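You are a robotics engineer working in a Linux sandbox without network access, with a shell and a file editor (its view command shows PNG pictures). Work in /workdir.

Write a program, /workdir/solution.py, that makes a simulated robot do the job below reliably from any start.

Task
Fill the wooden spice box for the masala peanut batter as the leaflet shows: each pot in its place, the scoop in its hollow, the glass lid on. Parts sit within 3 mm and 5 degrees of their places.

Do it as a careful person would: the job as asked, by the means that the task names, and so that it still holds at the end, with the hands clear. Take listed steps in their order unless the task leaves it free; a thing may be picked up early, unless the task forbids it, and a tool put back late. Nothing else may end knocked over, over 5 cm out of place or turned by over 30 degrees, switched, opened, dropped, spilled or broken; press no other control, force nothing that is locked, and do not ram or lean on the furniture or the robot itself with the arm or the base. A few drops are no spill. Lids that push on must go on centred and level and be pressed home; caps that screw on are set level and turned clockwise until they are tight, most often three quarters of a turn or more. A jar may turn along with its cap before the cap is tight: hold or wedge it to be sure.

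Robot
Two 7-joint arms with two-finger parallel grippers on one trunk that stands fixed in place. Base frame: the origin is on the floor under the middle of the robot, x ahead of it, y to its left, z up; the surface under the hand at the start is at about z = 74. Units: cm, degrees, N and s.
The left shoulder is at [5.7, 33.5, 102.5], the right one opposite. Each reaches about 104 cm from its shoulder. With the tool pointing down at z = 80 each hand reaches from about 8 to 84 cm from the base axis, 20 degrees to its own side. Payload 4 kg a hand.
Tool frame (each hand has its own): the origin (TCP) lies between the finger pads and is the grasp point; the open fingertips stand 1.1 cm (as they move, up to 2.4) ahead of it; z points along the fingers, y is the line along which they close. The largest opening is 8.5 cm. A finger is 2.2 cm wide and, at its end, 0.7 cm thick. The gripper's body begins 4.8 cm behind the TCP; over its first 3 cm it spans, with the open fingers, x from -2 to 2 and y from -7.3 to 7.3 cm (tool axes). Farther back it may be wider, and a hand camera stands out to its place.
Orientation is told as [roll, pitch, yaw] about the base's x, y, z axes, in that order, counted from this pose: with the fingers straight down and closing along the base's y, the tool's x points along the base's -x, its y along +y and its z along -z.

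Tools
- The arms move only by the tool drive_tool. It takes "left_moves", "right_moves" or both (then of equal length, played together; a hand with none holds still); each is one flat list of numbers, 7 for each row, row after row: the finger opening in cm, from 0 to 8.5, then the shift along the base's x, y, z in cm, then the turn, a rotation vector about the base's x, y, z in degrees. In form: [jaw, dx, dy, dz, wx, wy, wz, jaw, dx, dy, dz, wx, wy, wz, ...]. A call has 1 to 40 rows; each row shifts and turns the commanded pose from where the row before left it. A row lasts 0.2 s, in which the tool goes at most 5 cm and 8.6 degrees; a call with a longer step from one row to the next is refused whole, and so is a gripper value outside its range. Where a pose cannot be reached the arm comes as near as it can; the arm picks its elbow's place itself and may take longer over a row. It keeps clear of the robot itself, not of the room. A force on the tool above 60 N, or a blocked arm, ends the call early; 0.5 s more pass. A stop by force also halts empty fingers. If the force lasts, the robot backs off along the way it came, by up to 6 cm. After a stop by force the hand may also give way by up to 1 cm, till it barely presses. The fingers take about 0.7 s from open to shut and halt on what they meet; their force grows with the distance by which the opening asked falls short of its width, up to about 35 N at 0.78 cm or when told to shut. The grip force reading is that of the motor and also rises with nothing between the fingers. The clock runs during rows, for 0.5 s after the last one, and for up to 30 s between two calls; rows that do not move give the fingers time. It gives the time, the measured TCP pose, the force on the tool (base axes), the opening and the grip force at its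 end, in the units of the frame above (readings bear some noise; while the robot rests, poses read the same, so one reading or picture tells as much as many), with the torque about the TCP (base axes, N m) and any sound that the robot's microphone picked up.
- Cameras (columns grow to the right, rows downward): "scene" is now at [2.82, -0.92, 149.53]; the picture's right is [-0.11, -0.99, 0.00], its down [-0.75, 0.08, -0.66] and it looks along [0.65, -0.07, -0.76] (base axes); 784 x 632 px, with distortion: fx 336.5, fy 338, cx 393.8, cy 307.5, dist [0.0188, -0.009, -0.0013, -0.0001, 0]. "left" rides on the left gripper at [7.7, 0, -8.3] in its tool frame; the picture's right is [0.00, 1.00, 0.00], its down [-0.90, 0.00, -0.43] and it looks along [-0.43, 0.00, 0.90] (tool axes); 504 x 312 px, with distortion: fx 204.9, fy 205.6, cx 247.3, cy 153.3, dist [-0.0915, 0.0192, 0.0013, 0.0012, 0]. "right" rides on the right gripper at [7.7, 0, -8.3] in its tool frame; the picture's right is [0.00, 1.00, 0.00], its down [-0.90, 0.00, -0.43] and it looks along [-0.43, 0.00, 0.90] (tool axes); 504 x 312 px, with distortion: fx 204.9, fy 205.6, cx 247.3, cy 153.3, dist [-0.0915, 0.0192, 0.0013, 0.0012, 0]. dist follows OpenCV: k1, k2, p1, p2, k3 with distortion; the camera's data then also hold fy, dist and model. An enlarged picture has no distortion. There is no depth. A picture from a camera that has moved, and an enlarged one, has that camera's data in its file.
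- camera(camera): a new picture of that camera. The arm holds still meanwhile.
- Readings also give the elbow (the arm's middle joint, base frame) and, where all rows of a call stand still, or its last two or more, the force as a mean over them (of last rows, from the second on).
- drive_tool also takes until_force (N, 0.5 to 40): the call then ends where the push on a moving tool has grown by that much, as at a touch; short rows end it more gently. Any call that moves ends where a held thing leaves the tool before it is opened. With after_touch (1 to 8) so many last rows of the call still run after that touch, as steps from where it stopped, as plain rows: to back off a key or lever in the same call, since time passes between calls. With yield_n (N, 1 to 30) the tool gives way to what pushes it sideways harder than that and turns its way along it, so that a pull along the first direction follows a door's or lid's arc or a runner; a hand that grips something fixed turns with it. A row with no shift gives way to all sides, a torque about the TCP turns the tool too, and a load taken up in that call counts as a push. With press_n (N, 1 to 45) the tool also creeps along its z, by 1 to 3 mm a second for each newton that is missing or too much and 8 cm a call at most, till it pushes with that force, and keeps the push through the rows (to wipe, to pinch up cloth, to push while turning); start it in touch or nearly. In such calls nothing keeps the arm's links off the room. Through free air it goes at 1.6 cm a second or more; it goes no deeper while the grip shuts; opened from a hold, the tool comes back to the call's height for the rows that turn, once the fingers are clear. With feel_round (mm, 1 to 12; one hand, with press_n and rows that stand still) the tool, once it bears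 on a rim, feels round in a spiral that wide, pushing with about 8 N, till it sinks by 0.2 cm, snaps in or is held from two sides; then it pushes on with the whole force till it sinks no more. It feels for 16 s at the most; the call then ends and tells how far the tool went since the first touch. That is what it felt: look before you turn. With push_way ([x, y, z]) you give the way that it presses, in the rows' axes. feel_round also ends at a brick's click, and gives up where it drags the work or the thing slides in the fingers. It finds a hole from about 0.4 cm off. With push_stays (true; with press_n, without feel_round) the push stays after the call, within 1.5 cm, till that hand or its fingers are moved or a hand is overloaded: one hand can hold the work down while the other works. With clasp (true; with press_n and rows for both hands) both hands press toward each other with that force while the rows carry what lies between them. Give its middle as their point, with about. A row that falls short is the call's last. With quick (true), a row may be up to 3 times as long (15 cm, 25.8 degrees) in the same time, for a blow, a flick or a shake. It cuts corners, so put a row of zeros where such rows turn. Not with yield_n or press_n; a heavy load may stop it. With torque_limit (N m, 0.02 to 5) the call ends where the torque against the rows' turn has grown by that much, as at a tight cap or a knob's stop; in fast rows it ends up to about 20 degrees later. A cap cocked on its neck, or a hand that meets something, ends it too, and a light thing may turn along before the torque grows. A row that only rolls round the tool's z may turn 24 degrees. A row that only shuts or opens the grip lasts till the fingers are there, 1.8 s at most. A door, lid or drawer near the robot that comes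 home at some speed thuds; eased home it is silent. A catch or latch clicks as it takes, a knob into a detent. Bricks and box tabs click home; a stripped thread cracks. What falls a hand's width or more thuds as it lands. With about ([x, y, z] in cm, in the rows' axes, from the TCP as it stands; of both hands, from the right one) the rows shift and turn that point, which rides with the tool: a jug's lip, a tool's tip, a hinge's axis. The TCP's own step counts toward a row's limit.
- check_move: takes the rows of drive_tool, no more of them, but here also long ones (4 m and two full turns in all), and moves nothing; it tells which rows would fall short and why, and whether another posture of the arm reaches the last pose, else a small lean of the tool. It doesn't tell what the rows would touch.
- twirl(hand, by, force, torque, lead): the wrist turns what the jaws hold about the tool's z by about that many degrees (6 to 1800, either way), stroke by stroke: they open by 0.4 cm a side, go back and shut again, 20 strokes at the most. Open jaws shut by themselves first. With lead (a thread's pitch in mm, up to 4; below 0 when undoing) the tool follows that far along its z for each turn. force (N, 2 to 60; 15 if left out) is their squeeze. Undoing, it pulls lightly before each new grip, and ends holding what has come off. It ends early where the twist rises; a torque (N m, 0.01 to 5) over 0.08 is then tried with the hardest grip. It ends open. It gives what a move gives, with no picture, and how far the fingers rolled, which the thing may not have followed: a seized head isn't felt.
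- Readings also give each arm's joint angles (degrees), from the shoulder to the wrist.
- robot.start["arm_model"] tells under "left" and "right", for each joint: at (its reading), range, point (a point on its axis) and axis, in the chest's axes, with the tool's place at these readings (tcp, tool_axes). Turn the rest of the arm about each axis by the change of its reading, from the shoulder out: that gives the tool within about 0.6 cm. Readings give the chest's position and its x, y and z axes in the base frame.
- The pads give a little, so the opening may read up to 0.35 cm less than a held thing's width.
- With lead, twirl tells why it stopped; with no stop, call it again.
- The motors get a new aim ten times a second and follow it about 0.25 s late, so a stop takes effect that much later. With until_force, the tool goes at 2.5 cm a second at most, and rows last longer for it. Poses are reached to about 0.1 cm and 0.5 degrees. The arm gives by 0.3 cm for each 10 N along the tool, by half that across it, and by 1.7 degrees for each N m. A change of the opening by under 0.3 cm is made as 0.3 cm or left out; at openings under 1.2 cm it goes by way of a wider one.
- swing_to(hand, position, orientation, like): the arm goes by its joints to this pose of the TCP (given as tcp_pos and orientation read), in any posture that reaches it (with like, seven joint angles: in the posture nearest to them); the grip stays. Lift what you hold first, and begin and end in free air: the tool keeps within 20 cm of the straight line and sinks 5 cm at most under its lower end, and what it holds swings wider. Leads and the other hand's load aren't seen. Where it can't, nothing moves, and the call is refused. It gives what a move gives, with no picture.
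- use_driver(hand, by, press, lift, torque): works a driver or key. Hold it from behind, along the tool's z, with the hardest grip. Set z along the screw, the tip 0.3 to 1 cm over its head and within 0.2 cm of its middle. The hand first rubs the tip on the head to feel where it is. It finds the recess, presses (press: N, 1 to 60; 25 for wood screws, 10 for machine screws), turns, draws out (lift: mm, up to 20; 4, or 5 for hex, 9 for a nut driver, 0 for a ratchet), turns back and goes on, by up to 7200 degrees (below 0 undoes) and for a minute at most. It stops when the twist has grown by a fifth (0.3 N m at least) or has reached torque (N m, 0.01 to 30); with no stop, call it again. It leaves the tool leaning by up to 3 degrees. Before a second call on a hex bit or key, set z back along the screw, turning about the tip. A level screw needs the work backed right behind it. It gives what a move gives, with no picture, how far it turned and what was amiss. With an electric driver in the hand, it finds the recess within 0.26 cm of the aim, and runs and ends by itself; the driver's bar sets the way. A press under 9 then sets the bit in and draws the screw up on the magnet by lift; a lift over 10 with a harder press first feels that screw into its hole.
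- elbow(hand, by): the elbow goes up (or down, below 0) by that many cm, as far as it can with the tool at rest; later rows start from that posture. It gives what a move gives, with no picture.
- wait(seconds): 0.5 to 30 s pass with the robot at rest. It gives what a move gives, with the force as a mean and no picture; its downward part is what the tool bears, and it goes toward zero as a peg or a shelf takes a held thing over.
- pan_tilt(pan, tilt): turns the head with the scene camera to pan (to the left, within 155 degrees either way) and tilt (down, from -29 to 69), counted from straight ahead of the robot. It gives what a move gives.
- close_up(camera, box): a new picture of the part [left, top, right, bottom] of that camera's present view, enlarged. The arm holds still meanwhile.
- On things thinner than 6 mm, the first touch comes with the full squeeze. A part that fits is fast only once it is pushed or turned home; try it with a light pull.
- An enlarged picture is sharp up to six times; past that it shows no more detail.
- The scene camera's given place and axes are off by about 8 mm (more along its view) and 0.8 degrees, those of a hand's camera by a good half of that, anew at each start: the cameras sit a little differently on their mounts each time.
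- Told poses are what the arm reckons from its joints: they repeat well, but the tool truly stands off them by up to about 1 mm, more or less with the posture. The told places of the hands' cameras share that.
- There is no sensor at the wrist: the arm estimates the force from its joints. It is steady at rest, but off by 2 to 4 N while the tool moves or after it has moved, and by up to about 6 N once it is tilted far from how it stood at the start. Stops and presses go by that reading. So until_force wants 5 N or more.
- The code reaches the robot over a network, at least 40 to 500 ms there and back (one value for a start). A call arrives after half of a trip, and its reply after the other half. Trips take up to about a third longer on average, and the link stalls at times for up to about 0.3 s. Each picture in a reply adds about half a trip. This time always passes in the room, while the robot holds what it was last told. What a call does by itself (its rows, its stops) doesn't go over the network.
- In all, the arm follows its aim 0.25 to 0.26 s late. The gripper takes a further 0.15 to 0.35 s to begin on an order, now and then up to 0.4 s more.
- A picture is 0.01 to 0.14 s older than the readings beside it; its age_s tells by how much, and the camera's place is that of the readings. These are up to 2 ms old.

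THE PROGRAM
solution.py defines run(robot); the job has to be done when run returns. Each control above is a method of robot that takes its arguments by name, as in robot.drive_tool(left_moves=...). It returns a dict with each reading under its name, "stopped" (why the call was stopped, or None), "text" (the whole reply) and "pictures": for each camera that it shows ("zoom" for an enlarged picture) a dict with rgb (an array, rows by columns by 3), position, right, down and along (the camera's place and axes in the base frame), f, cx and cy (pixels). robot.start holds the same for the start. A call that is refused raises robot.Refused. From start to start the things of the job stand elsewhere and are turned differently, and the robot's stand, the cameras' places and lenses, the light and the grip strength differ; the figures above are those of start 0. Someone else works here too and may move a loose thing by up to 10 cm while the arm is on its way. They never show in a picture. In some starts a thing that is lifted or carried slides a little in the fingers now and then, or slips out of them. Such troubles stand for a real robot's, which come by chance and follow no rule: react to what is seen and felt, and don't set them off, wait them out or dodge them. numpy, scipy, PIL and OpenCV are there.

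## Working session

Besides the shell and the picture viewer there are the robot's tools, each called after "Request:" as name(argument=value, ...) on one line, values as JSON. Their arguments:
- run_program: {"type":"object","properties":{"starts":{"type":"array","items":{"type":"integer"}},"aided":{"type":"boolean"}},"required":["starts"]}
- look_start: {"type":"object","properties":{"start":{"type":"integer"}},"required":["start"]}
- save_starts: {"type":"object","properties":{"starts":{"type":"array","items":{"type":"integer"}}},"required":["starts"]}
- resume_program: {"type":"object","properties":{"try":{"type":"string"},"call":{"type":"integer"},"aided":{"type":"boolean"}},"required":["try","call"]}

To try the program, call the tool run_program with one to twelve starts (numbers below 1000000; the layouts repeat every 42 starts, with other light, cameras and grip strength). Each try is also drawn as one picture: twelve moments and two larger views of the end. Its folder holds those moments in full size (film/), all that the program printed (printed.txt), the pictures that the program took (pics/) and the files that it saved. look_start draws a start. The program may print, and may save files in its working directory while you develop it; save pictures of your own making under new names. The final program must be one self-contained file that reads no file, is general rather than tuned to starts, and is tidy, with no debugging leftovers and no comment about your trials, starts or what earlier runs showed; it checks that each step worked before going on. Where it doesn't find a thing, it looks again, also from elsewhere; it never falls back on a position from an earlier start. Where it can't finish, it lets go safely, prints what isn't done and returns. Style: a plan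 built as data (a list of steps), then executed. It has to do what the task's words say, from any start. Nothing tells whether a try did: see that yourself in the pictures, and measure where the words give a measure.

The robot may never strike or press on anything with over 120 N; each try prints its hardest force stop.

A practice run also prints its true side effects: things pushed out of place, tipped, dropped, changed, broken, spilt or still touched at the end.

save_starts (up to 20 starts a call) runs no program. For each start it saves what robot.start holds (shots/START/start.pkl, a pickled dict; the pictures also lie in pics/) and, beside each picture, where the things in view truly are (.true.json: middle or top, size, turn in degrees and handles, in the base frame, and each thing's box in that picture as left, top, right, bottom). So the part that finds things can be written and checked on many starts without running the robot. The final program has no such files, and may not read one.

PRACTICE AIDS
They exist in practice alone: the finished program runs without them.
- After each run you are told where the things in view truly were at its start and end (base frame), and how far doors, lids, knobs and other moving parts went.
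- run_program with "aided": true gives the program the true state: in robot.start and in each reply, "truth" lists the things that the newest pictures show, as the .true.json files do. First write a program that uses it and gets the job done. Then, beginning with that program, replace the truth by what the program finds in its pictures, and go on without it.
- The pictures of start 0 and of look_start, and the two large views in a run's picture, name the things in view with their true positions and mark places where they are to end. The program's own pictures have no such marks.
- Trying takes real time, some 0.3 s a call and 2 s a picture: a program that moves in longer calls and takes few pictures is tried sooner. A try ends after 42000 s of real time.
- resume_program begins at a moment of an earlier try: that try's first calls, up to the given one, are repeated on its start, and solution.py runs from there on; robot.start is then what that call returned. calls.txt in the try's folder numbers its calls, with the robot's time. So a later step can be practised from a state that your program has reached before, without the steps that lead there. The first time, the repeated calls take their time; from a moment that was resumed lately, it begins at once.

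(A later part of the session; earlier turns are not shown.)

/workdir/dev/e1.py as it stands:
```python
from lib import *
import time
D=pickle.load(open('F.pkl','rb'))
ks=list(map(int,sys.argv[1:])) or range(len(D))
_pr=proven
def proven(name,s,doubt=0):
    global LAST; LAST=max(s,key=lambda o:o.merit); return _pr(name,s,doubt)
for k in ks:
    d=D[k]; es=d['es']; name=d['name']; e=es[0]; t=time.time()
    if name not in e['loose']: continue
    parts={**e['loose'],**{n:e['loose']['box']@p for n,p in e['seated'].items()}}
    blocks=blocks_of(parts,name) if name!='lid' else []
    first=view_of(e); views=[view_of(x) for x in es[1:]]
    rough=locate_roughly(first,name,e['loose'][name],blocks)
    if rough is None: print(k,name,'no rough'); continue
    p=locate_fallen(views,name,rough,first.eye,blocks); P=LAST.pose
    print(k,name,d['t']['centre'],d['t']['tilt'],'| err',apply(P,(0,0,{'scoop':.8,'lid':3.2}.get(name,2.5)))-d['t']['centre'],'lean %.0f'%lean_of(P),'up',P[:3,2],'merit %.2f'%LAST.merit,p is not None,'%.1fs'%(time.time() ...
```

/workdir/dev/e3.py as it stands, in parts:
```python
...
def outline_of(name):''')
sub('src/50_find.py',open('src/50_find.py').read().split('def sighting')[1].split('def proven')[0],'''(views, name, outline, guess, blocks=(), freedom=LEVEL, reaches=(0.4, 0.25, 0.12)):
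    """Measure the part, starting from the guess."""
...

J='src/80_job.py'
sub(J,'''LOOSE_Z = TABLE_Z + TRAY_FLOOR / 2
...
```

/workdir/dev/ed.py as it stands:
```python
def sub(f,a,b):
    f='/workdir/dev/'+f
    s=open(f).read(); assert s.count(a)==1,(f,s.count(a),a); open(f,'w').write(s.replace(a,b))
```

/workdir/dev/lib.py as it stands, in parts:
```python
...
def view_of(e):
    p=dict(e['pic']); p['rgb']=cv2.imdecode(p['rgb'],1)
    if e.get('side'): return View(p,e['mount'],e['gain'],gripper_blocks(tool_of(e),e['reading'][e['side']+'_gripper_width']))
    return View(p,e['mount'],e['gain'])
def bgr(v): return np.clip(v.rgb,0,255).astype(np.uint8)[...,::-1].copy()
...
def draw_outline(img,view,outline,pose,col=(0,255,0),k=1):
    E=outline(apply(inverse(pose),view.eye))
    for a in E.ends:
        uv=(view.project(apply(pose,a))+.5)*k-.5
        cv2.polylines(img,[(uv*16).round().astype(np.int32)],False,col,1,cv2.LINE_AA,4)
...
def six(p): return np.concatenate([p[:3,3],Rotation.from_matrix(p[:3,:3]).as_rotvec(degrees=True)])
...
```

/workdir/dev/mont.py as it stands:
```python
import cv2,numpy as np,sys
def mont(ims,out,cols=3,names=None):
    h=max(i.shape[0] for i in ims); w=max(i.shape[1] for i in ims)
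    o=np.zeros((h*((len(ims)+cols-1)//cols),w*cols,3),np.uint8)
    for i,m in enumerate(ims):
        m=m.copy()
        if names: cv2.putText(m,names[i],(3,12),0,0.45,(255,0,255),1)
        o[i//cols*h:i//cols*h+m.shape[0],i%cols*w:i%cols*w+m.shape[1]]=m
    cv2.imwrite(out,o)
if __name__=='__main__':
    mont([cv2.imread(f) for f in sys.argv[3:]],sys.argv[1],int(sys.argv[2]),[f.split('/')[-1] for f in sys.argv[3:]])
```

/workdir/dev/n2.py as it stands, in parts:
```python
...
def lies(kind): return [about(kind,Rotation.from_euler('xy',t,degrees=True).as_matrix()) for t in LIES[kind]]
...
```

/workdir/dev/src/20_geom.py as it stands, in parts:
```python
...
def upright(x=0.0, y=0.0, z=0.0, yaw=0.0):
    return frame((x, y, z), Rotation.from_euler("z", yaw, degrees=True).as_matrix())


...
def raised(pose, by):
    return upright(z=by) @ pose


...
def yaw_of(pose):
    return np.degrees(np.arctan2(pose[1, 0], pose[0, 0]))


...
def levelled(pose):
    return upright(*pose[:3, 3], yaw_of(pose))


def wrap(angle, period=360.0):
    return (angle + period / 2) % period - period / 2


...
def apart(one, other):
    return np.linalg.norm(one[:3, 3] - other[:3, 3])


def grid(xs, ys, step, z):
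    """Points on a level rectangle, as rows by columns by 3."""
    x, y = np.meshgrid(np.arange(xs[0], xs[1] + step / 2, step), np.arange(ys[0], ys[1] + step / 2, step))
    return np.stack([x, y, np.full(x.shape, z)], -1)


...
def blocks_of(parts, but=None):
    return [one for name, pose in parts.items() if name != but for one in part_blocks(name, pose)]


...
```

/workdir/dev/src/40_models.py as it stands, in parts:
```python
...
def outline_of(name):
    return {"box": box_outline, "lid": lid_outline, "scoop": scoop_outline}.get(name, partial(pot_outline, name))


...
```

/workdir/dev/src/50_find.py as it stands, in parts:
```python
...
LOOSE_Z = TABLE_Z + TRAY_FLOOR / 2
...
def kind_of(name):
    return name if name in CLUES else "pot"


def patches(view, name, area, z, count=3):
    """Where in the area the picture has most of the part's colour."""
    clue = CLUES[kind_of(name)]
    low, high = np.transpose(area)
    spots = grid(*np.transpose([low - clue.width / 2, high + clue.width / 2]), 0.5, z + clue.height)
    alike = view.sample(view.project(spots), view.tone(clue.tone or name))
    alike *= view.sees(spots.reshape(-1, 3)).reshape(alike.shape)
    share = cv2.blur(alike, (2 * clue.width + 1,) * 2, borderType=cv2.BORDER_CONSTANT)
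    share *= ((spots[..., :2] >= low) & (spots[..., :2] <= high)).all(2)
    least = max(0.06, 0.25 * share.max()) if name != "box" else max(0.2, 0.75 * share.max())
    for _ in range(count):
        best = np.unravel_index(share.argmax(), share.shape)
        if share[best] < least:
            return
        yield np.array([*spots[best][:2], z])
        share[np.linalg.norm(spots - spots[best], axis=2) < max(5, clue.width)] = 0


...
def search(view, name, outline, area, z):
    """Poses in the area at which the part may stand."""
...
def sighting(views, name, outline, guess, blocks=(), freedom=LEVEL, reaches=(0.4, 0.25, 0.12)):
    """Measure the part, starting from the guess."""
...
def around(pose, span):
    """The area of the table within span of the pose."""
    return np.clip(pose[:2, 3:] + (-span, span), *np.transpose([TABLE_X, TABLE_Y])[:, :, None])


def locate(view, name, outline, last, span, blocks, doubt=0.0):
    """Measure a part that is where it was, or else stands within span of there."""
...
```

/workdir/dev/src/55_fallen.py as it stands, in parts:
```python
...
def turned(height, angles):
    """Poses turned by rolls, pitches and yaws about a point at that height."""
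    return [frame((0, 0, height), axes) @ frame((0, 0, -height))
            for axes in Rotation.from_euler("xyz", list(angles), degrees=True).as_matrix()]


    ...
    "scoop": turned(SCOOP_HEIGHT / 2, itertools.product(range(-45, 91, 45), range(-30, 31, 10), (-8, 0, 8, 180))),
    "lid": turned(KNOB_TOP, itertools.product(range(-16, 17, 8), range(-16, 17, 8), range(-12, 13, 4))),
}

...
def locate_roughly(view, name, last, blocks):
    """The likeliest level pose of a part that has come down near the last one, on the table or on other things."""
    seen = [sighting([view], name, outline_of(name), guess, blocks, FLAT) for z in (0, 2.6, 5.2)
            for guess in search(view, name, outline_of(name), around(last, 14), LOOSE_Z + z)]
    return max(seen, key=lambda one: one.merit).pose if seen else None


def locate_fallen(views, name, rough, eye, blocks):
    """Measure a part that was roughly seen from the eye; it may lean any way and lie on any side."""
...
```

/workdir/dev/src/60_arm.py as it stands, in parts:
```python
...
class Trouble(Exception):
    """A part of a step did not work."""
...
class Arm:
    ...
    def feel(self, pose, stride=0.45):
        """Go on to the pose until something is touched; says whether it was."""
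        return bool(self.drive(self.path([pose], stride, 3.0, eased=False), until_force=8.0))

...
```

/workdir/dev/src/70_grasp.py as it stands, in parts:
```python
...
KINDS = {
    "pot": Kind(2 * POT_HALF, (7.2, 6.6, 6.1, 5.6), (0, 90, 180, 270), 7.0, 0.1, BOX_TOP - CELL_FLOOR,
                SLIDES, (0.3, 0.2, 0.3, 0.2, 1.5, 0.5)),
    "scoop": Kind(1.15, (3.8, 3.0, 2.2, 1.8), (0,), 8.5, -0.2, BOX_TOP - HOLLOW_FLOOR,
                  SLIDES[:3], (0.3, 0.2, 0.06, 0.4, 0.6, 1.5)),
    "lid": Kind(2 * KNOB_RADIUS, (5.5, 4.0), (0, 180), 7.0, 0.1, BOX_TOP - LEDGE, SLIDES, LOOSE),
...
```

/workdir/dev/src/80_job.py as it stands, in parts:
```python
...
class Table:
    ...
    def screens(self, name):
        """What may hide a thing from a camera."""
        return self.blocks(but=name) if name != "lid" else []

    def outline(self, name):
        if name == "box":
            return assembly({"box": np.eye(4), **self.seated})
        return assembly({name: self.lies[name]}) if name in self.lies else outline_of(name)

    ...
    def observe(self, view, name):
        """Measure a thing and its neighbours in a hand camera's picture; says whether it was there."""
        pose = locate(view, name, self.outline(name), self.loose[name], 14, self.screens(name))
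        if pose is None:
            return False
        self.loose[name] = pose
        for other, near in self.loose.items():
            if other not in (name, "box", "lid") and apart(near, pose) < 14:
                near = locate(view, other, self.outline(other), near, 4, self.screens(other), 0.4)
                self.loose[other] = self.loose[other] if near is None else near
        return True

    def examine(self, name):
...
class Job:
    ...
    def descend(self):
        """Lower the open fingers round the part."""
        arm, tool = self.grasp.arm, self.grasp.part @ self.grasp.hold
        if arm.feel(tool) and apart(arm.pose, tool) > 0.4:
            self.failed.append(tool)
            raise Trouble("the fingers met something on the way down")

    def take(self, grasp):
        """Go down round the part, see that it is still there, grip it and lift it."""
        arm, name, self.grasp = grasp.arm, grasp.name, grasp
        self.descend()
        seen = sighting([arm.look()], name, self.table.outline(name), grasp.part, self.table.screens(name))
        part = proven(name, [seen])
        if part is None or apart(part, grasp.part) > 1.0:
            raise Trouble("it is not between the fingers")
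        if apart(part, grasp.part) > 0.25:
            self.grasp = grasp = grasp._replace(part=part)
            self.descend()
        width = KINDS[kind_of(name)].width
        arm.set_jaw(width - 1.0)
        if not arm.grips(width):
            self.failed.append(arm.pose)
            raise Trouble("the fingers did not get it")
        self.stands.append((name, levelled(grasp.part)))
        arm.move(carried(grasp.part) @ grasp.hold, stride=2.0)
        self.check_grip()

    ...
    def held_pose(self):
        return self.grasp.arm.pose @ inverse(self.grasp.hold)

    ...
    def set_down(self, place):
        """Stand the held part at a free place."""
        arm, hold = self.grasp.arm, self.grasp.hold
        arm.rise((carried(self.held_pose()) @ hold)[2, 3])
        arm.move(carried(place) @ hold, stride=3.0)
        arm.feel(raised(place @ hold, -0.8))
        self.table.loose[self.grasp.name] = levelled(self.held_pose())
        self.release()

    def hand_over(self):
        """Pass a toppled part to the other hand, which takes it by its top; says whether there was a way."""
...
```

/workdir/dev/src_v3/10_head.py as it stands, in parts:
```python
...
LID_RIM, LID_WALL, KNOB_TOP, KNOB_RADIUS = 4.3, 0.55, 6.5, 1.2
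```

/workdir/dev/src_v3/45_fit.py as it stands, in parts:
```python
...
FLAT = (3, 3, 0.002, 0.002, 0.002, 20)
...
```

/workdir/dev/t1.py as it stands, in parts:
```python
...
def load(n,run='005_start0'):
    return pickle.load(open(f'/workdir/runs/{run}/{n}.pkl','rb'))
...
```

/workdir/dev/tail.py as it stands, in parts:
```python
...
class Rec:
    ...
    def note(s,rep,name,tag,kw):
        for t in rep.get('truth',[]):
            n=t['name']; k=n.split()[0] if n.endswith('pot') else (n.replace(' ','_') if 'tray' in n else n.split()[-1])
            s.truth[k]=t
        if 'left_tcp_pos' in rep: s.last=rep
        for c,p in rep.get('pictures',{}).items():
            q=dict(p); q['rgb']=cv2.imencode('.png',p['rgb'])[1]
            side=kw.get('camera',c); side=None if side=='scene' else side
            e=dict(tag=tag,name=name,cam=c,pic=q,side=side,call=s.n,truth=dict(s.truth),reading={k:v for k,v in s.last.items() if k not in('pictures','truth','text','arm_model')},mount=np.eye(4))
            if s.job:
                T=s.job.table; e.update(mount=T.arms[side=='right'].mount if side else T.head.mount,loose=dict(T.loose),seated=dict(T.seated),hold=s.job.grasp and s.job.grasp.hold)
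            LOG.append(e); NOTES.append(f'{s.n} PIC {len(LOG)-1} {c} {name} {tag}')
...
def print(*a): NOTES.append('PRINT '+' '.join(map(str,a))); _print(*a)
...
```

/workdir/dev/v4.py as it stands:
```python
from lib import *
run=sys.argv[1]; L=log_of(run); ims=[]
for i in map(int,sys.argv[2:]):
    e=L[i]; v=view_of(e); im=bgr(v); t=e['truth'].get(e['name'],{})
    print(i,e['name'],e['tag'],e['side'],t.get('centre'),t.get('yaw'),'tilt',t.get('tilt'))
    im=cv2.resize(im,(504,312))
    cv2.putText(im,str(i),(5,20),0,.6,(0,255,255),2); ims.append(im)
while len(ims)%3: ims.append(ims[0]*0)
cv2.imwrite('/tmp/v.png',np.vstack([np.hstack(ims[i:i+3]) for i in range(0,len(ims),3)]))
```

View /tmp/v.png

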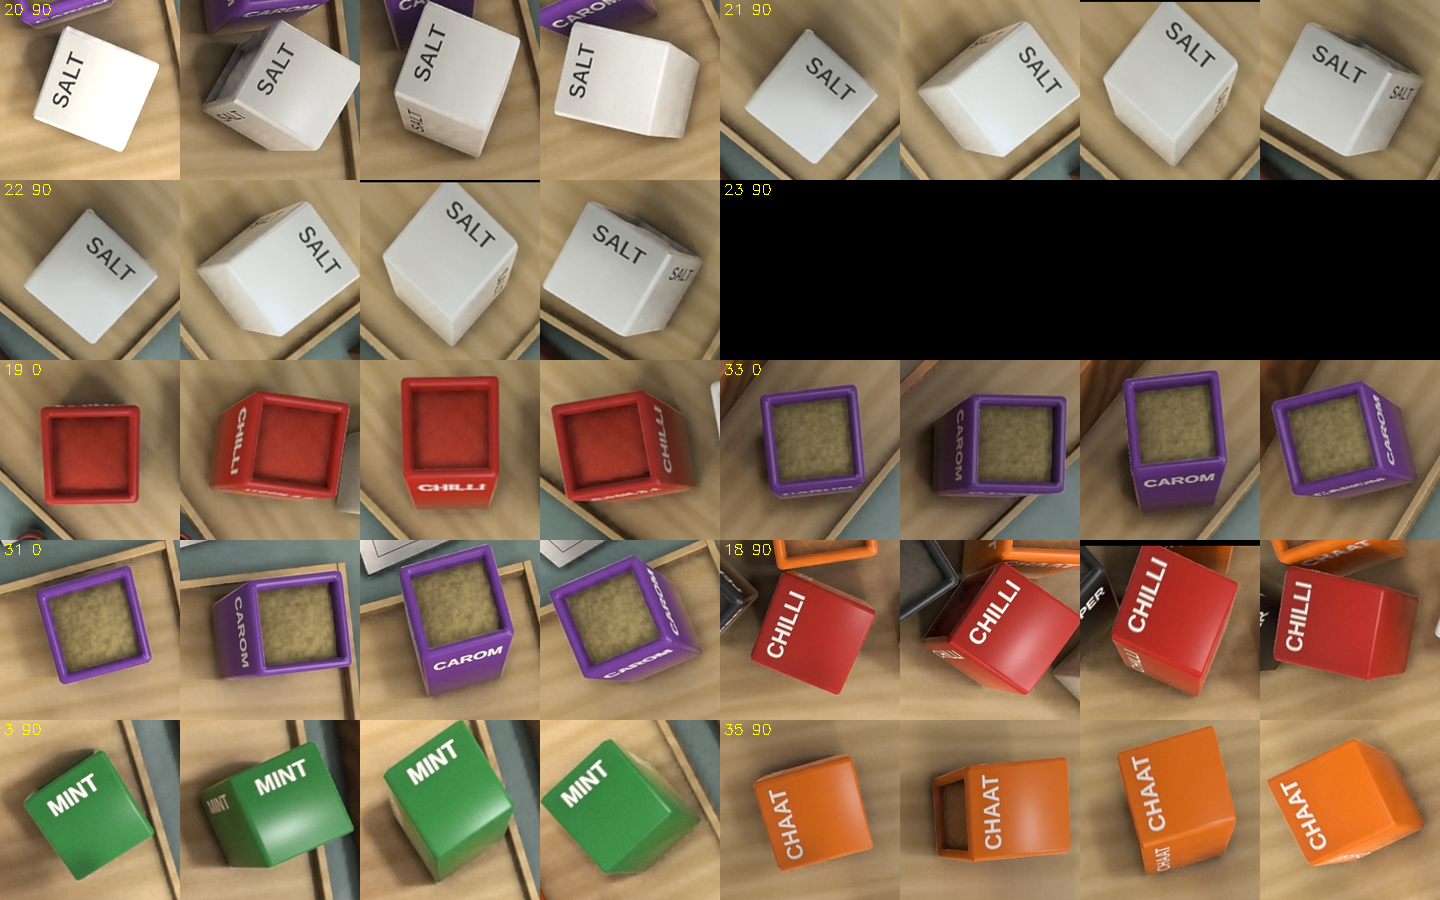

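```bash
cd /workdir/dev; python - <<'E'
s=open('e1.py').read()
s=s.replace("for k in ks:","import lib; lib.proven=proven\nfor k in ks:")
open('e1.py','w').write(s)
E
python e1.py; python v4.py 015_start49 95 96 97 271 209 342
```

```text
0 red [81.1, 10.4, 77.6] 6 | err [ 0.08  0.1  -0.09] lean 5 up [-0.03  0.08  1.  ] merit 1.55 True 3.7s
1 white [73.2, 11.4, 77.3] 0 | err [0.04 0.14 0.02] lean 1 up [-0.01 -0.01  1.  ] merit 1.74 True 4.1s
2 green [71.3, -19.6, 77.2] 62 | err [ 0.05 -0.07  0.02] lean 64 up [-0.02  0.9   0.43] merit 1.82 True 3.6s
3 green [73.3, 10.9, 77.2] 90 | err [ 0.06  0.08 -0.02] lean 89 up [0.97 0.25 0.02] merit 1.80 True 3.8s
4 green [59.0, -45.4, 77.3] 0 | err [0.08 0.18 0.12] lean 6 up [-0.04 -0.1   0.99] merit 1.44 True 3.5s
5 blue [75.5, 0.1, 79.1] 45 | err [0.02 0.09 0.09] lean 45 up [ 0.48 -0.51  0.71] merit 1.97 True 3.6s
6 yellow [72.1, -25.2, 81.5] 1 | err [0.04 0.   0.06] lean 1 up [-0.   -0.02  1.  ] merit 1.69 True 3.5s
7 black [66.0, -7.1, 79.7] 0 | err [0.03 0.16 0.04] lean 2 up [-0.03 -0.02  1.  ] merit 1.42 True 3.9s
8 pink [68.2, -6.3, 78.1] 46 | err [ 0.03  0.09 -0.01] lean 46 up [0.72 0.01 0.69] merit 1.99 True 3.6s
9 pink [56.0, 0.0, 76.5] 180 | err [ 0.12 -0.08  0.14] lean 176 up [ 0.06  0.01 -1.  ] merit 1.68 True 3.5s
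10 pink [54.0, -3.5, 76.5] 0 | err [0.02 0.08 0.04] lean 0 up [0. 0. 1.] merit 1.98 True 3.1s
11 purple [55.3, -8.3, 76.4] 90 | err [ 0.07  0.01 -0.02] lean 90 up [-1.    0.05  0.  ] merit 1.85 True 3.7s
12 purple [53.9, -3.2, 76.5] 0 | err [ 0.07  0.04 -0.02] lean 0 up [-0.01  0.    1.  ] merit 1.96 True 3.2s
13 orange [66.7, -13.7, 79.6] 90 | err [ 0.01  0.06 -0.09] lean 90 up [-0.21 -0.98  0.  ] merit 1.66 True 3.6s
14 orange [56.2, 0.0, 76.5] 0 | err [-0.09 -0.13 -0.01] lean 8 up [0.03 0.14 0.99] merit 1.22 True 3.4s
15 scoop [67.1, 11.1, 75.8] 90 | err [-0.02  0.1   0.07] lean 87 up [-0.45 -0.89  0.05] merit 1.80 True 6.3s
16 scoop [60.7, 21.2, 75.6] 0 | err [ 0.08 -0.01  0.06] lean 1 up [ 0.01 -0.    1.  ] merit 1.71 True 5.8s
17 lid [73.9, -25.9, 80.9] 11 | err [-0.2  -0.56  0.02] lean 5 up [0.08 0.03 1.  ] merit 0.57 False 6.4s
18 red [67.5, 21.3, 77.2] 90 | err [ 0.02 -0.22 -0.01] lean 91 up [ 0.58  0.82 -0.02] merit 1.18 True 3.6s
19 red [59.5, 19.0, 77.3] 0 | err [ 0.27 -0.14  0.04] lean 9 up [-0.16  0.03  0.99] merit 1.39 True 3.5s
20 white [75.7, 11.3, 77.2] 90 | err [ 0.08 -0.23 -0.  ] lean 90 up [0.63 0.77 0.  ] merit 1.31 True 4.2s
21 white [59.8, 12.0, 77.2] 90 | err [-0.06 -0.1   0.03] lean 90 up [ 1.   -0.    0.01] merit 1.84 True 4.2s
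22 white [59.8, 11.8, 77.2] 90 | err [-0.08 -0.08  0.04] lean 90 up [ 1.   -0.02  0.  ] merit 1.78 True 4.1s
23 white [59.7, 11.6, 77.2] 90 | err [-13.62 -11.13  -0.93] lean 97 up [-0.02  0.99 -0.12] merit 0.00 False 3.9s
24 green [72.7, -20.3, 77.3] 153 | err [-0.09  0.1  -0.12] lean 159 up [ 0.02 -0.35 -0.94] merit 1.62 True 3.5s
25 green [60.0, 11.8, 82.1] 0 | err [-0.05 -0.02  0.01] lean 0 up [ 0. -0.  1.] merit 1.92 True 3.2s
26 blue [72.4, 18.9, 77.3] 180 | err [ 0.05 -0.27 -0.05] lean 177 up [ 0.02 -0.05 -1.  ] merit 1.29 True 3.2s
27 blue [59.9, 11.9, 82.1] 0 | err [-0.03 -0.12 -0.  ] lean 0 up [-0.01 -0.    1.  ] merit 1.91 True 3.1s
28 yellow [67.2, -42.8, 81.4] 0 | err [-0.03 -0.07  0.05] lean 1 up [-0.01 -0.01  1.  ] merit 1.83 True 3.0s
29 black [71.2, 21.0, 77.3] 0 | err [-0.01 -0.17 -0.12] lean 1 up [-0.01  0.02  1.  ] merit 1.16 True 3.9s
30 pink [65.0, -13.4, 2.4] 90 | err [17.03 24.37 74.79] lean 1 up [0.   0.02 1.  ] merit 1.10 True 3.2s
31 purple [82.1, 11.2, 77.3] 0 | err [-0.07 -0.43 -1.94] lean 178 up [ 0.02  0.03 -1.  ] merit 0.78 False 2.9s
32 purple [59.9, 11.9, 82.0] 90 | err [-0.05 -0.09  0.05] lean 90 up [0.01 1.   0.01] merit 1.84 True 3.3s
33 purple [58.0, -31.5, 77.3] 0 | err [ 0.14 -0.16  0.03] lean 8 up [-0.14  0.05  0.99] merit 1.36 True 3.3s
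34 orange no rough
35 orange [71.8, 15.5, 77.2] 90 | err [-0.02 -0.27 -0.02] lean 91 up [ 0.    1.   -0.02] merit 1.48 True 3.1s
36 orange [59.6, 11.3, 82.0] 90 | err [-0.07 -0.1  -0.01] lean 90 up [-0.72  0.7   0.01] merit 1.83 True 3.3s
37 orange [59.4, 11.0, 82.1] 0 | err [-0.04 -0.03 -0.01] lean 1 up [ 0.01 -0.02  1.  ] merit 1.70 True 3.3s
38 scoop [52.7, 11.5, 75.0] 90 | err [-0.07 -0.04  0.05] lean 96 up [ 0.99 -0.11 -0.11] merit 1.87 True 6.0s
39 lid no rough
40 lid [73.8, -28.2, 80.9] 10 | err [-0.07 -0.07 -0.16] lean 11 up [-0.01 -0.19  0.98] merit 1.22 True 5.3s
95 white examine<_ex right [59.7, 11.6, 77.2] 148.0 tilt 90
96 white examine<_ex right [59.7, 11.6, 77.2] 148.0 tilt 90
97 white examine<_ex right [59.7, 11.6, 77.2] 148.0 tilt 90
271 purple examine<_ex left [82.1, 11.2, 77.3] -91.0 tilt 0
209 pink examine<_ex left [65.0, -13.4, 2.4] 127.0 tilt 90
342 orange examine<_ex left [80.4, 51.0, 76.5] -90.0 tilt 0
```

View /tmp/v.png

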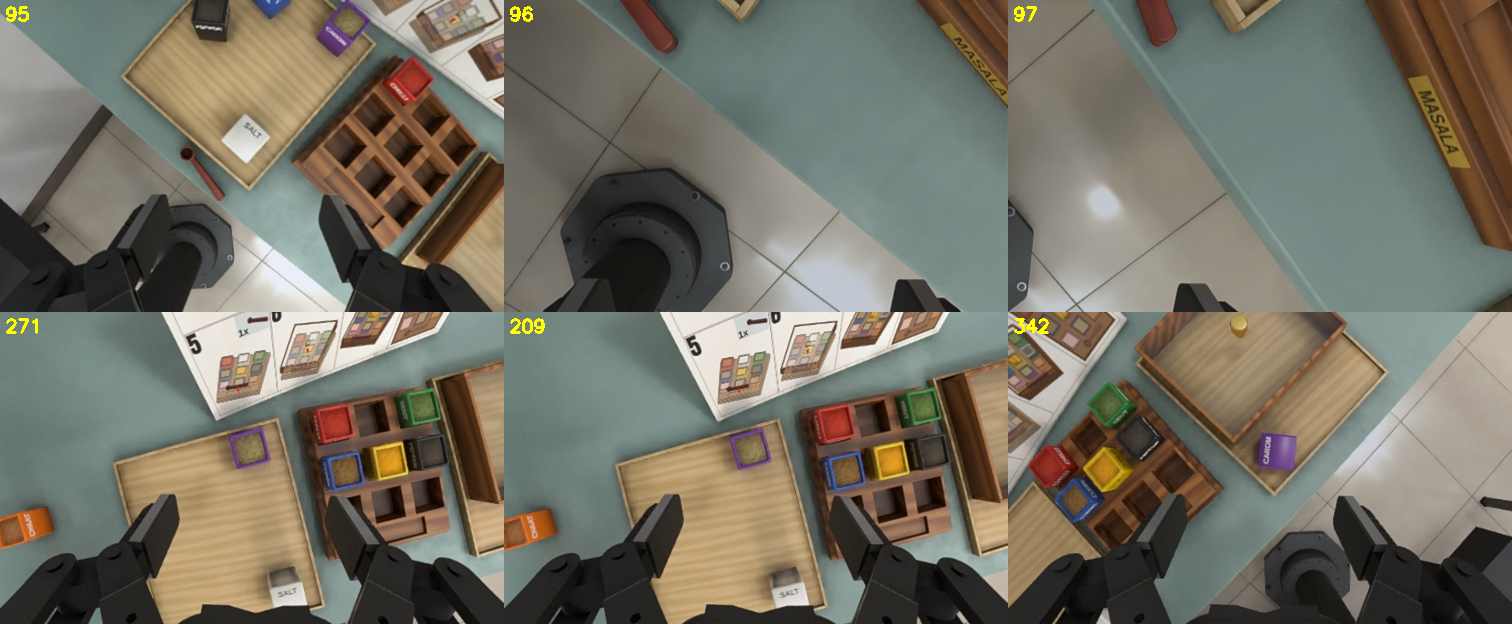

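```bash
cd /workdir/dev; rm -rf src_v4; cp -r src src_v4; python - <<'E'
from ed import sub
sub('src/50_find.py','''    share = cv2.blur(alike, (2 * clue.width + 1,) * 2, borderType=cv2.BORDER_CONSTANT)
    share *=''','''    share = cv2.blur(alike, (2 * clue.width + 1,) * 2, borderType=cv2.BORDER_CONSTANT)
    if name == "white":
        share -= cv2.morphologyEx(share, cv2.MORPH_OPEN, np.ones((2 * clue.width + 3,) * 2, np.uint8))
    share *=''')
sub('src/50_find.py','''    spots = grid(*np.transpose([low - clue.width / 2, high + clue.width / 2]), 0.5, z + clue.height)''',
'''    margin = clue.width * (2 if name == "white" else 0.5)
    spots = grid(*np.transpose([low - margin, high + margin]), 0.5, z + clue.height)''')
sub('src/55_fallen.py','''    seen = [sighting([view], name, outline_of(name), guess, blocks, FLAT) for z in (0, 2.6, 5.2)
            for guess in search(view, name, outline_of(name), around(last, 14), LOOSE_Z + z)]
    return max(seen, key=lambda one: one.merit).pose if seen else None
''','''    outline = outline_of(name)
    guesses = [guess for z in (0, 2.6, 5.2) for guess in search(view, name, outline, around(last, 14), LOOSE_Z + z)]
    best = max((sighting([view], name, outline, guess, blocks, FLAT) for guess in [levelled(last), *guesses]),
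               key=lambda one: one.merit)
    return best.pose if best.merit > 0.2 else None
''')
E
python e1.py 23 20 21 22 1 17 40 34 39 30; ls; cat k9.py | head -40
```

```text
23 white [59.7, 11.6, 77.2] 90 | err [-0.03  0.01 -2.33] lean 0 up [-0.  0.  1.] merit 0.00 False 3.0s
20 white [75.7, 11.3, 77.2] 90 | err [ 0.08 -0.23 -0.  ] lean 90 up [0.63 0.77 0.  ] merit 1.31 True 4.3s
21 white [59.8, 12.0, 77.2] 90 | err [-0.06 -0.1   0.03] lean 90 up [ 1.   -0.    0.01] merit 1.83 True 4.2s
22 white [59.8, 11.8, 77.2] 90 | err [-0.08 -0.08  0.03] lean 90 up [ 1.   -0.02  0.  ] merit 1.78 True 4.3s
1 white [73.2, 11.4, 77.3] 0 | err [0.04 0.14 0.02] lean 1 up [-0.01 -0.01  1.  ] merit 1.74 True 3.7s
17 lid [73.9, -25.9, 80.9] 11 | err [-0.2  -0.56  0.02] lean 5 up [0.08 0.03 1.  ] merit 0.57 False 6.4s
40 lid [73.8, -28.2, 80.9] 10 | err [-0.07 -0.07 -0.16] lean 11 up [-0.01 -0.19  0.98] merit 1.22 True 5.5s
34 orange no rough
39 lid [74.1, -36.0, 78.0] 0 | err [ 2.08 -3.79 -3.33] lean 0 up [ 0. -0.  1.] merit 0.00 False 2.7s
30 pink [65.0, -13.4, 2.4] 90 | err [17.03 24.37 74.79] lean 1 up [0.   0.02 1.  ] merit 1.10 True 3.6s
C.pkl
D.pkl
F.pkl
H.pkl
R0.pkl
R1.pkl
a1.py
base.py
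build.sh
c1.py
c2.py
c3.py
chaos.py
d1.py
d2.py
e1.py
e2.py
e3.py
ed.py
f1.py
f2.py
f3.py
f4.py
f5.py
f6.py
f7.py
g1.out
g1.py
g2.py
h1.py
k1.py
k10.py
k2.py
k3.py
k4.py
k5.py
k6.py
k7.py
k8.py
k9.py
lib.py
m1.py
m2.py
m3.py
meas.py
mont.py
n0.out
n1.out
n1.py
n2.py
n3.py
old_aided_solution.py
only_sweep.py
proto.py
s1.py
s2.py
s3.py
src
src_v1
src_v2
src_v3
src_v4
t1.py
t2.py
t3.py
tail.py
v1.py
v2.py
v3.py
v4.py
v5.py
v6.py
from lib import *
D=[d for d in pickle.load(open('H.pkl','rb')) if d['name']=='scoop']
class A: pass
def run_measure(e,hold,wide):
    j=Job.__new__(Job); a=A(); a.pose=tool_of(e); a.look=lambda *x: view_of(e); j.grasp=Grasp(0,a,e['name'],None,hold,0,0)
    try: j.measure_hold(view_of(wide)); m=''
    except Trouble as t: m=str(t)
    p=j.held_pose(); T=truths(e)[e['name']]
    print(e['name'],(p-T)[:3,3],round(wrap(yaw_of(p)-yaw_of(T),180),1),round(lean_of(p),1),e['truth'][e['name']]['tilt'],m)
for d in D: run_measure(d['zoom'],d['take']['hold'],d['wide'])
for run in('011_start44','011_start52','012_start47','012_start48','012_start63'):
    L=log_of(run); t=[e for e in L if e['name']=='lid' and e['tag']=='take'][-1]
    for e in L:
        if e['name']=='lid' and e['tag'].startswith('align'): run_measure(e,t['hold'],e)
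```

```bash
cd /workdir/dev; cat > v7.py <<'E'
from lib import *
import lib
D=pickle.load(open('F.pkl','rb')); rows=[]
_pr=proven
def proven(name,s,doubt=0):
    global LAST; LAST=max(s,key=lambda o:o.merit); return _pr(name,s,doubt)
lib.proven=proven
for k in map(int,sys.argv[1:]):
    d=D[k]; es=d['es']; name=d['name']; e=es[0]
    parts={**e['loose'],**{n:e['loose']['box']@p for n,p in e['seated'].items()}}
    blocks=blocks_of(parts,name) if name!='lid' else []
    first=view_of(e); views=[view_of(x) for x in es[1:]]
    rough=locate_roughly(first,name,e['loose'][name],blocks)
    p=locate_fallen(views,name,rough,first.eye,blocks)
    print(six(rough),six(LAST.pose),LAST.merit,d['t'])
    ims=[]
    for v,P in [(first,rough)]+[(v,LAST.pose) for v in views]:
        im=bgr(v); draw_outline(im,v,outline_of(name),P); ims.append(cv2.resize(im,(504,312)))
    ims.append(ims[0]*0); rows+=[np.hstack(ims[:3]),np.hstack(ims[3:])]
cv2.imwrite('/tmp/v.png',np.vstack(rows))
E
python v7.py 17 40; grep -h -A3 "lid: CHAOS" ../runs/01[45]*/printed.txt | cut -c1-200
```

```text
[ 74.   -26.61  77.     0.     0.    28.51] [ 73.42 -26.55  77.73  -0.39   5.13  25.9 ] 0.5725020364973209 {'name': 'glass lid', 'centre': [73.9, -25.9, 80.9], 'size': [21.0, 24.6, 6.5], 'yaw': 33.0, 'tilt': 11, 'foot_top_z': [74.8, 87.1]}
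[ 73.6  -27.04  77.     0.     0.   115.56] [ 73.76 -27.67  77.59   5.96 -11.48 118.15] 1.2228530140034404 {'name': 'glass lid', 'centre': [73.8, -28.2, 80.9], 'size': [21.0, 24.6, 6.5], 'yaw': 28.0, 'tilt': 10, 'foot_top_z': [74.8, 86.9]}
lid: CHAOS row 3
   examine lid true [70.8, -28.9, 80.4] 34.0 tilt 13 | got ([70.8, -28.8, 80.3], -56, 13)
lid: it can't be made out in the fingers
lid: it can't be made out in the fingers
--
lid: CHAOS row 13
   examine lid true [73.2, -8.8, 79.8] 85.0 tilt 4 | got False
lid: the lid is not where it seemed to be
   examine lid true [73.2, -8.8, 79.8] 85.0 tilt 4 | got False
--
lid: CHAOS row 6
   examine lid true [74.5, -21.7, 80.9] -50.0 tilt 13 | got ([74.7, -21.7, 80.8], 40, 13)
bad ['red', 'black', 'purple']
calls 666 clock 1202.0 cpu 149 feels 18 aligns 10
--
lid: CHAOS row 9
   examine lid true [71.7, -25.9, 80.6] 65.0 tilt 11 | got ([71.7, -25.8, 80.6], -25, 12)
lid: it does not go home
lid: the right arm did not get where it was sent (stopped in row 13 (right hand): the held thing left the tool; the commanded pose is now the measured one)
--
lid: CHAOS row 5
   examine lid true [73.9, -25.9, 80.9] 33.0 tilt 11 | got False
lid: the lid is not where it seemed to be
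   examine lid true [73.9, -25.9, 80.9] 33.0 tilt 11 | got ([73.9, -25.9, 80.9], 124, 11, False)
--
lid: CHAOS row 4
   examine lid true [73.8, -28.2, 80.9] 28.0 tilt 10 | got ([73.7, -28.3, 80.7], 119, 11, False)
bad ['white', 'pink', 'purple', 'scoop']
calls 1253 clock 2165.7 cpu 306 feels -8 aligns -8
```

View /tmp/v.png

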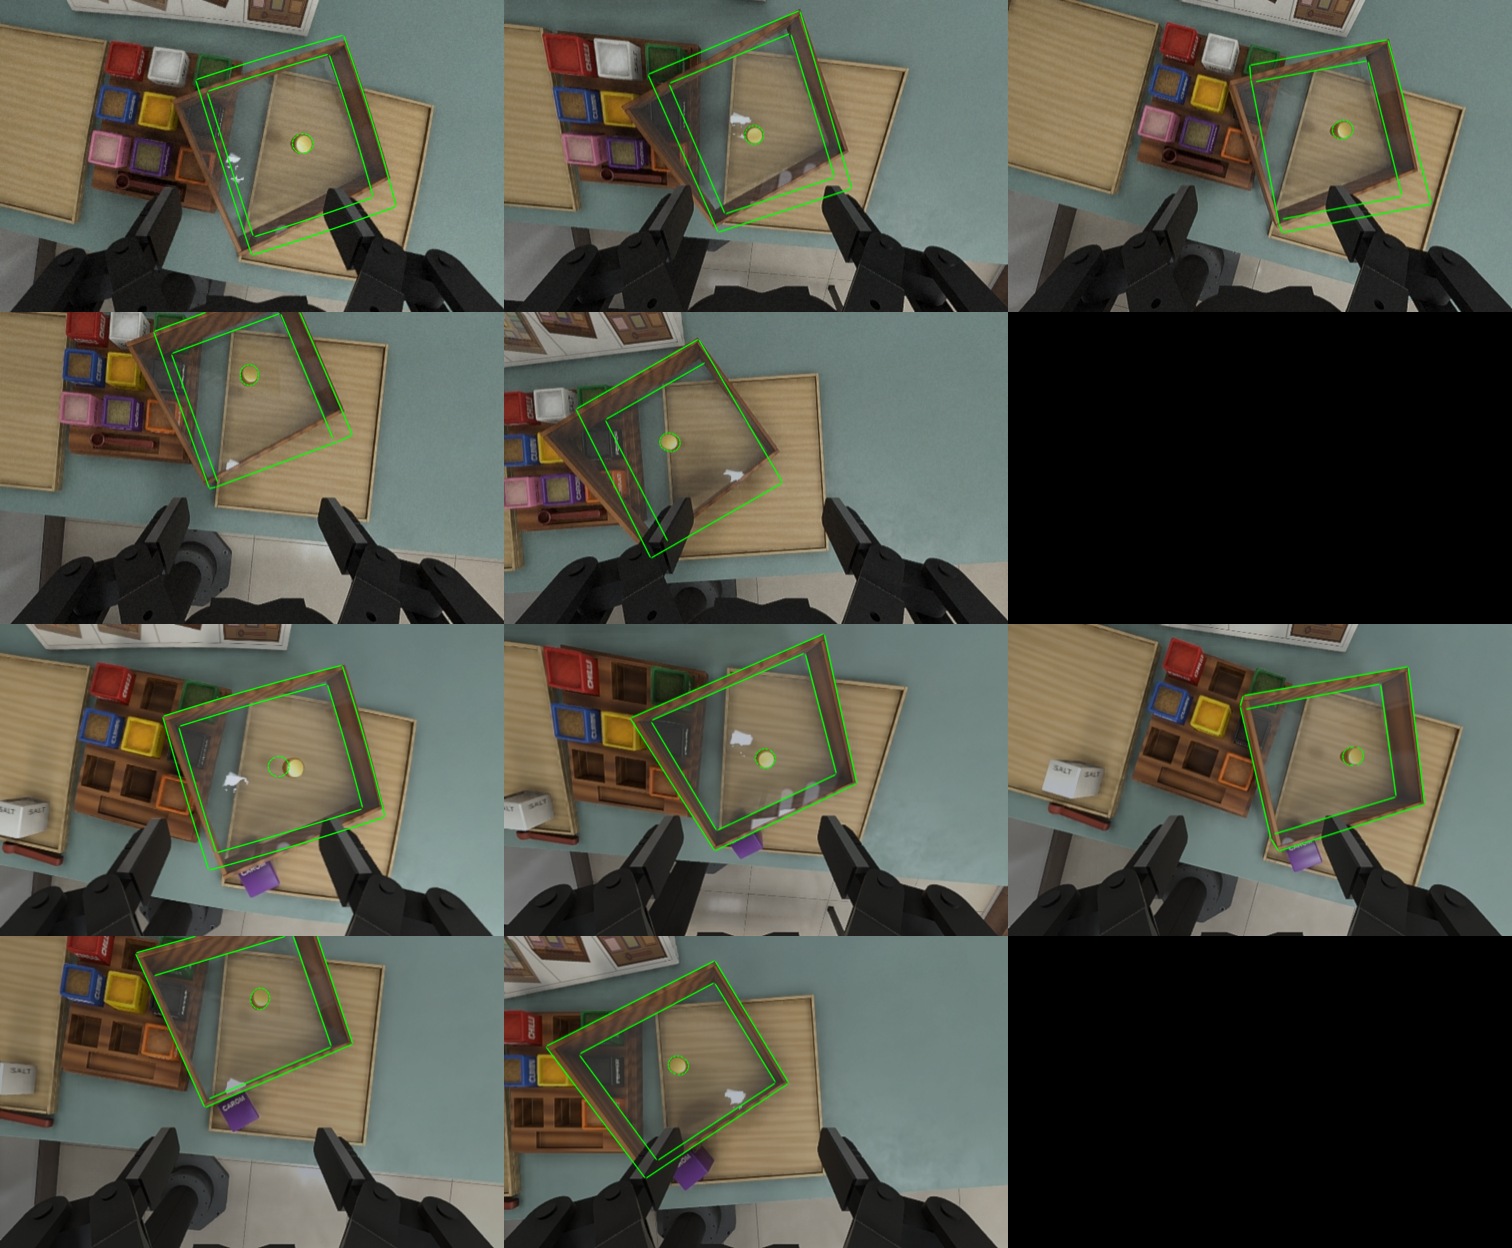

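```bash
cd /workdir/dev; python - <<'E'
from ed import sub
sub('src/55_fallen.py','''    "lid": turned(KNOB_TOP, itertools.product(range(-16, 17, 8), range(-16, 17, 8), range(-12, 13, 4))),''',
'''    "lid": turned(KNOB_TOP, itertools.product(range(-16, 17, 8), range(-16, 17, 8),
                                              [*range(-12, 13, 4), *range(78, 103, 4)])),''')
sub('src/80_job.py','''        self.loose[name] = pose
        for other, near in self.loose.items():
            if other not in (name, "box", "lid") and apart(near, pose) < 14:
                near = locate(view, other, self.outline(other), near, 4, self.screens(other), 0.4)
                self.loose[other] = self.loose[other] if near is None else near
        return True
''','''        self.update(name, pose)
        for other, near in self.loose.items():
            if other not in (name, "box", "lid") and apart(near, pose) < 14:
                near = locate(view, other, self.outline(other), near, 4, self.screens(other), 0.4)
                if near is not None:
                    self.update(other, near)
        return True

    def update(self, name, pose):
        """Keep a new pose, counted from any side of the part; a toppled part's top still points the same way."""
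        if name in self.lies:
            side = 90 * round((yaw_of(self.loose[name]) - yaw_of(pose)) / 90)
            self.lies[name] = upright(yaw=side) @ self.lies[name]
        self.loose[name] = pose
''')
sub('src/80_job.py','''        arm, name, self.grasp = grasp.arm, grasp.name, grasp
        self.descend()
''','''        arm, name, self.grasp = grasp.arm, grasp.name, grasp
        self.table.update(name, grasp.part)
        self.descend()
''')
sub('src/80_job.py','''        arm.feel(raised(place @ hold, -0.8))
        self.table.loose''','''        arm.feel(raised(place @ hold, -0.8))
        if self.held_pose()[2, 3] > place[2, 3] + 1.5:
            self.stands = [(name, stand) for name, stand in self.stands if apart(stand, place) > 3]
            raise Trouble("something is in the way where it was to be set down")
        self.table.loose''')
E
python e1.py 17 40
```

```text
17 lid [73.9, -25.9, 80.9] 11 | err [ 0.01  0.03 -0.03] lean 11 up [-0.   -0.19  0.98] merit 1.23 True 9.7s
40 lid [73.8, -28.2, 80.9] 10 | err [-0.07 -0.07 -0.16] lean 11 up [-0.01 -0.19  0.98] merit 1.22 True 8.3s
```

```bash
cd /workdir/dev; python - <<'E'
from ed import sub
sub('src/80_job.py','''            side = 90 * round((yaw_of(self.loose[name]) - yaw_of(pose)) / 90)
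''','''            change = yaw_of(self.loose[name]) - yaw_of(pose)
            side = min(KINDS[kind_of(name)].turns, key=lambda turn: abs(wrap(turn - change)))
''')
s=open('tail.py').read()
s=s.replace("seated=dict(T.seated),","seated=dict(T.seated),lies=dict(T.lies),")
open('tail.py','w').write(s)
E
./build.sh chaos.py
```

```text
1698 ../solution.py
```

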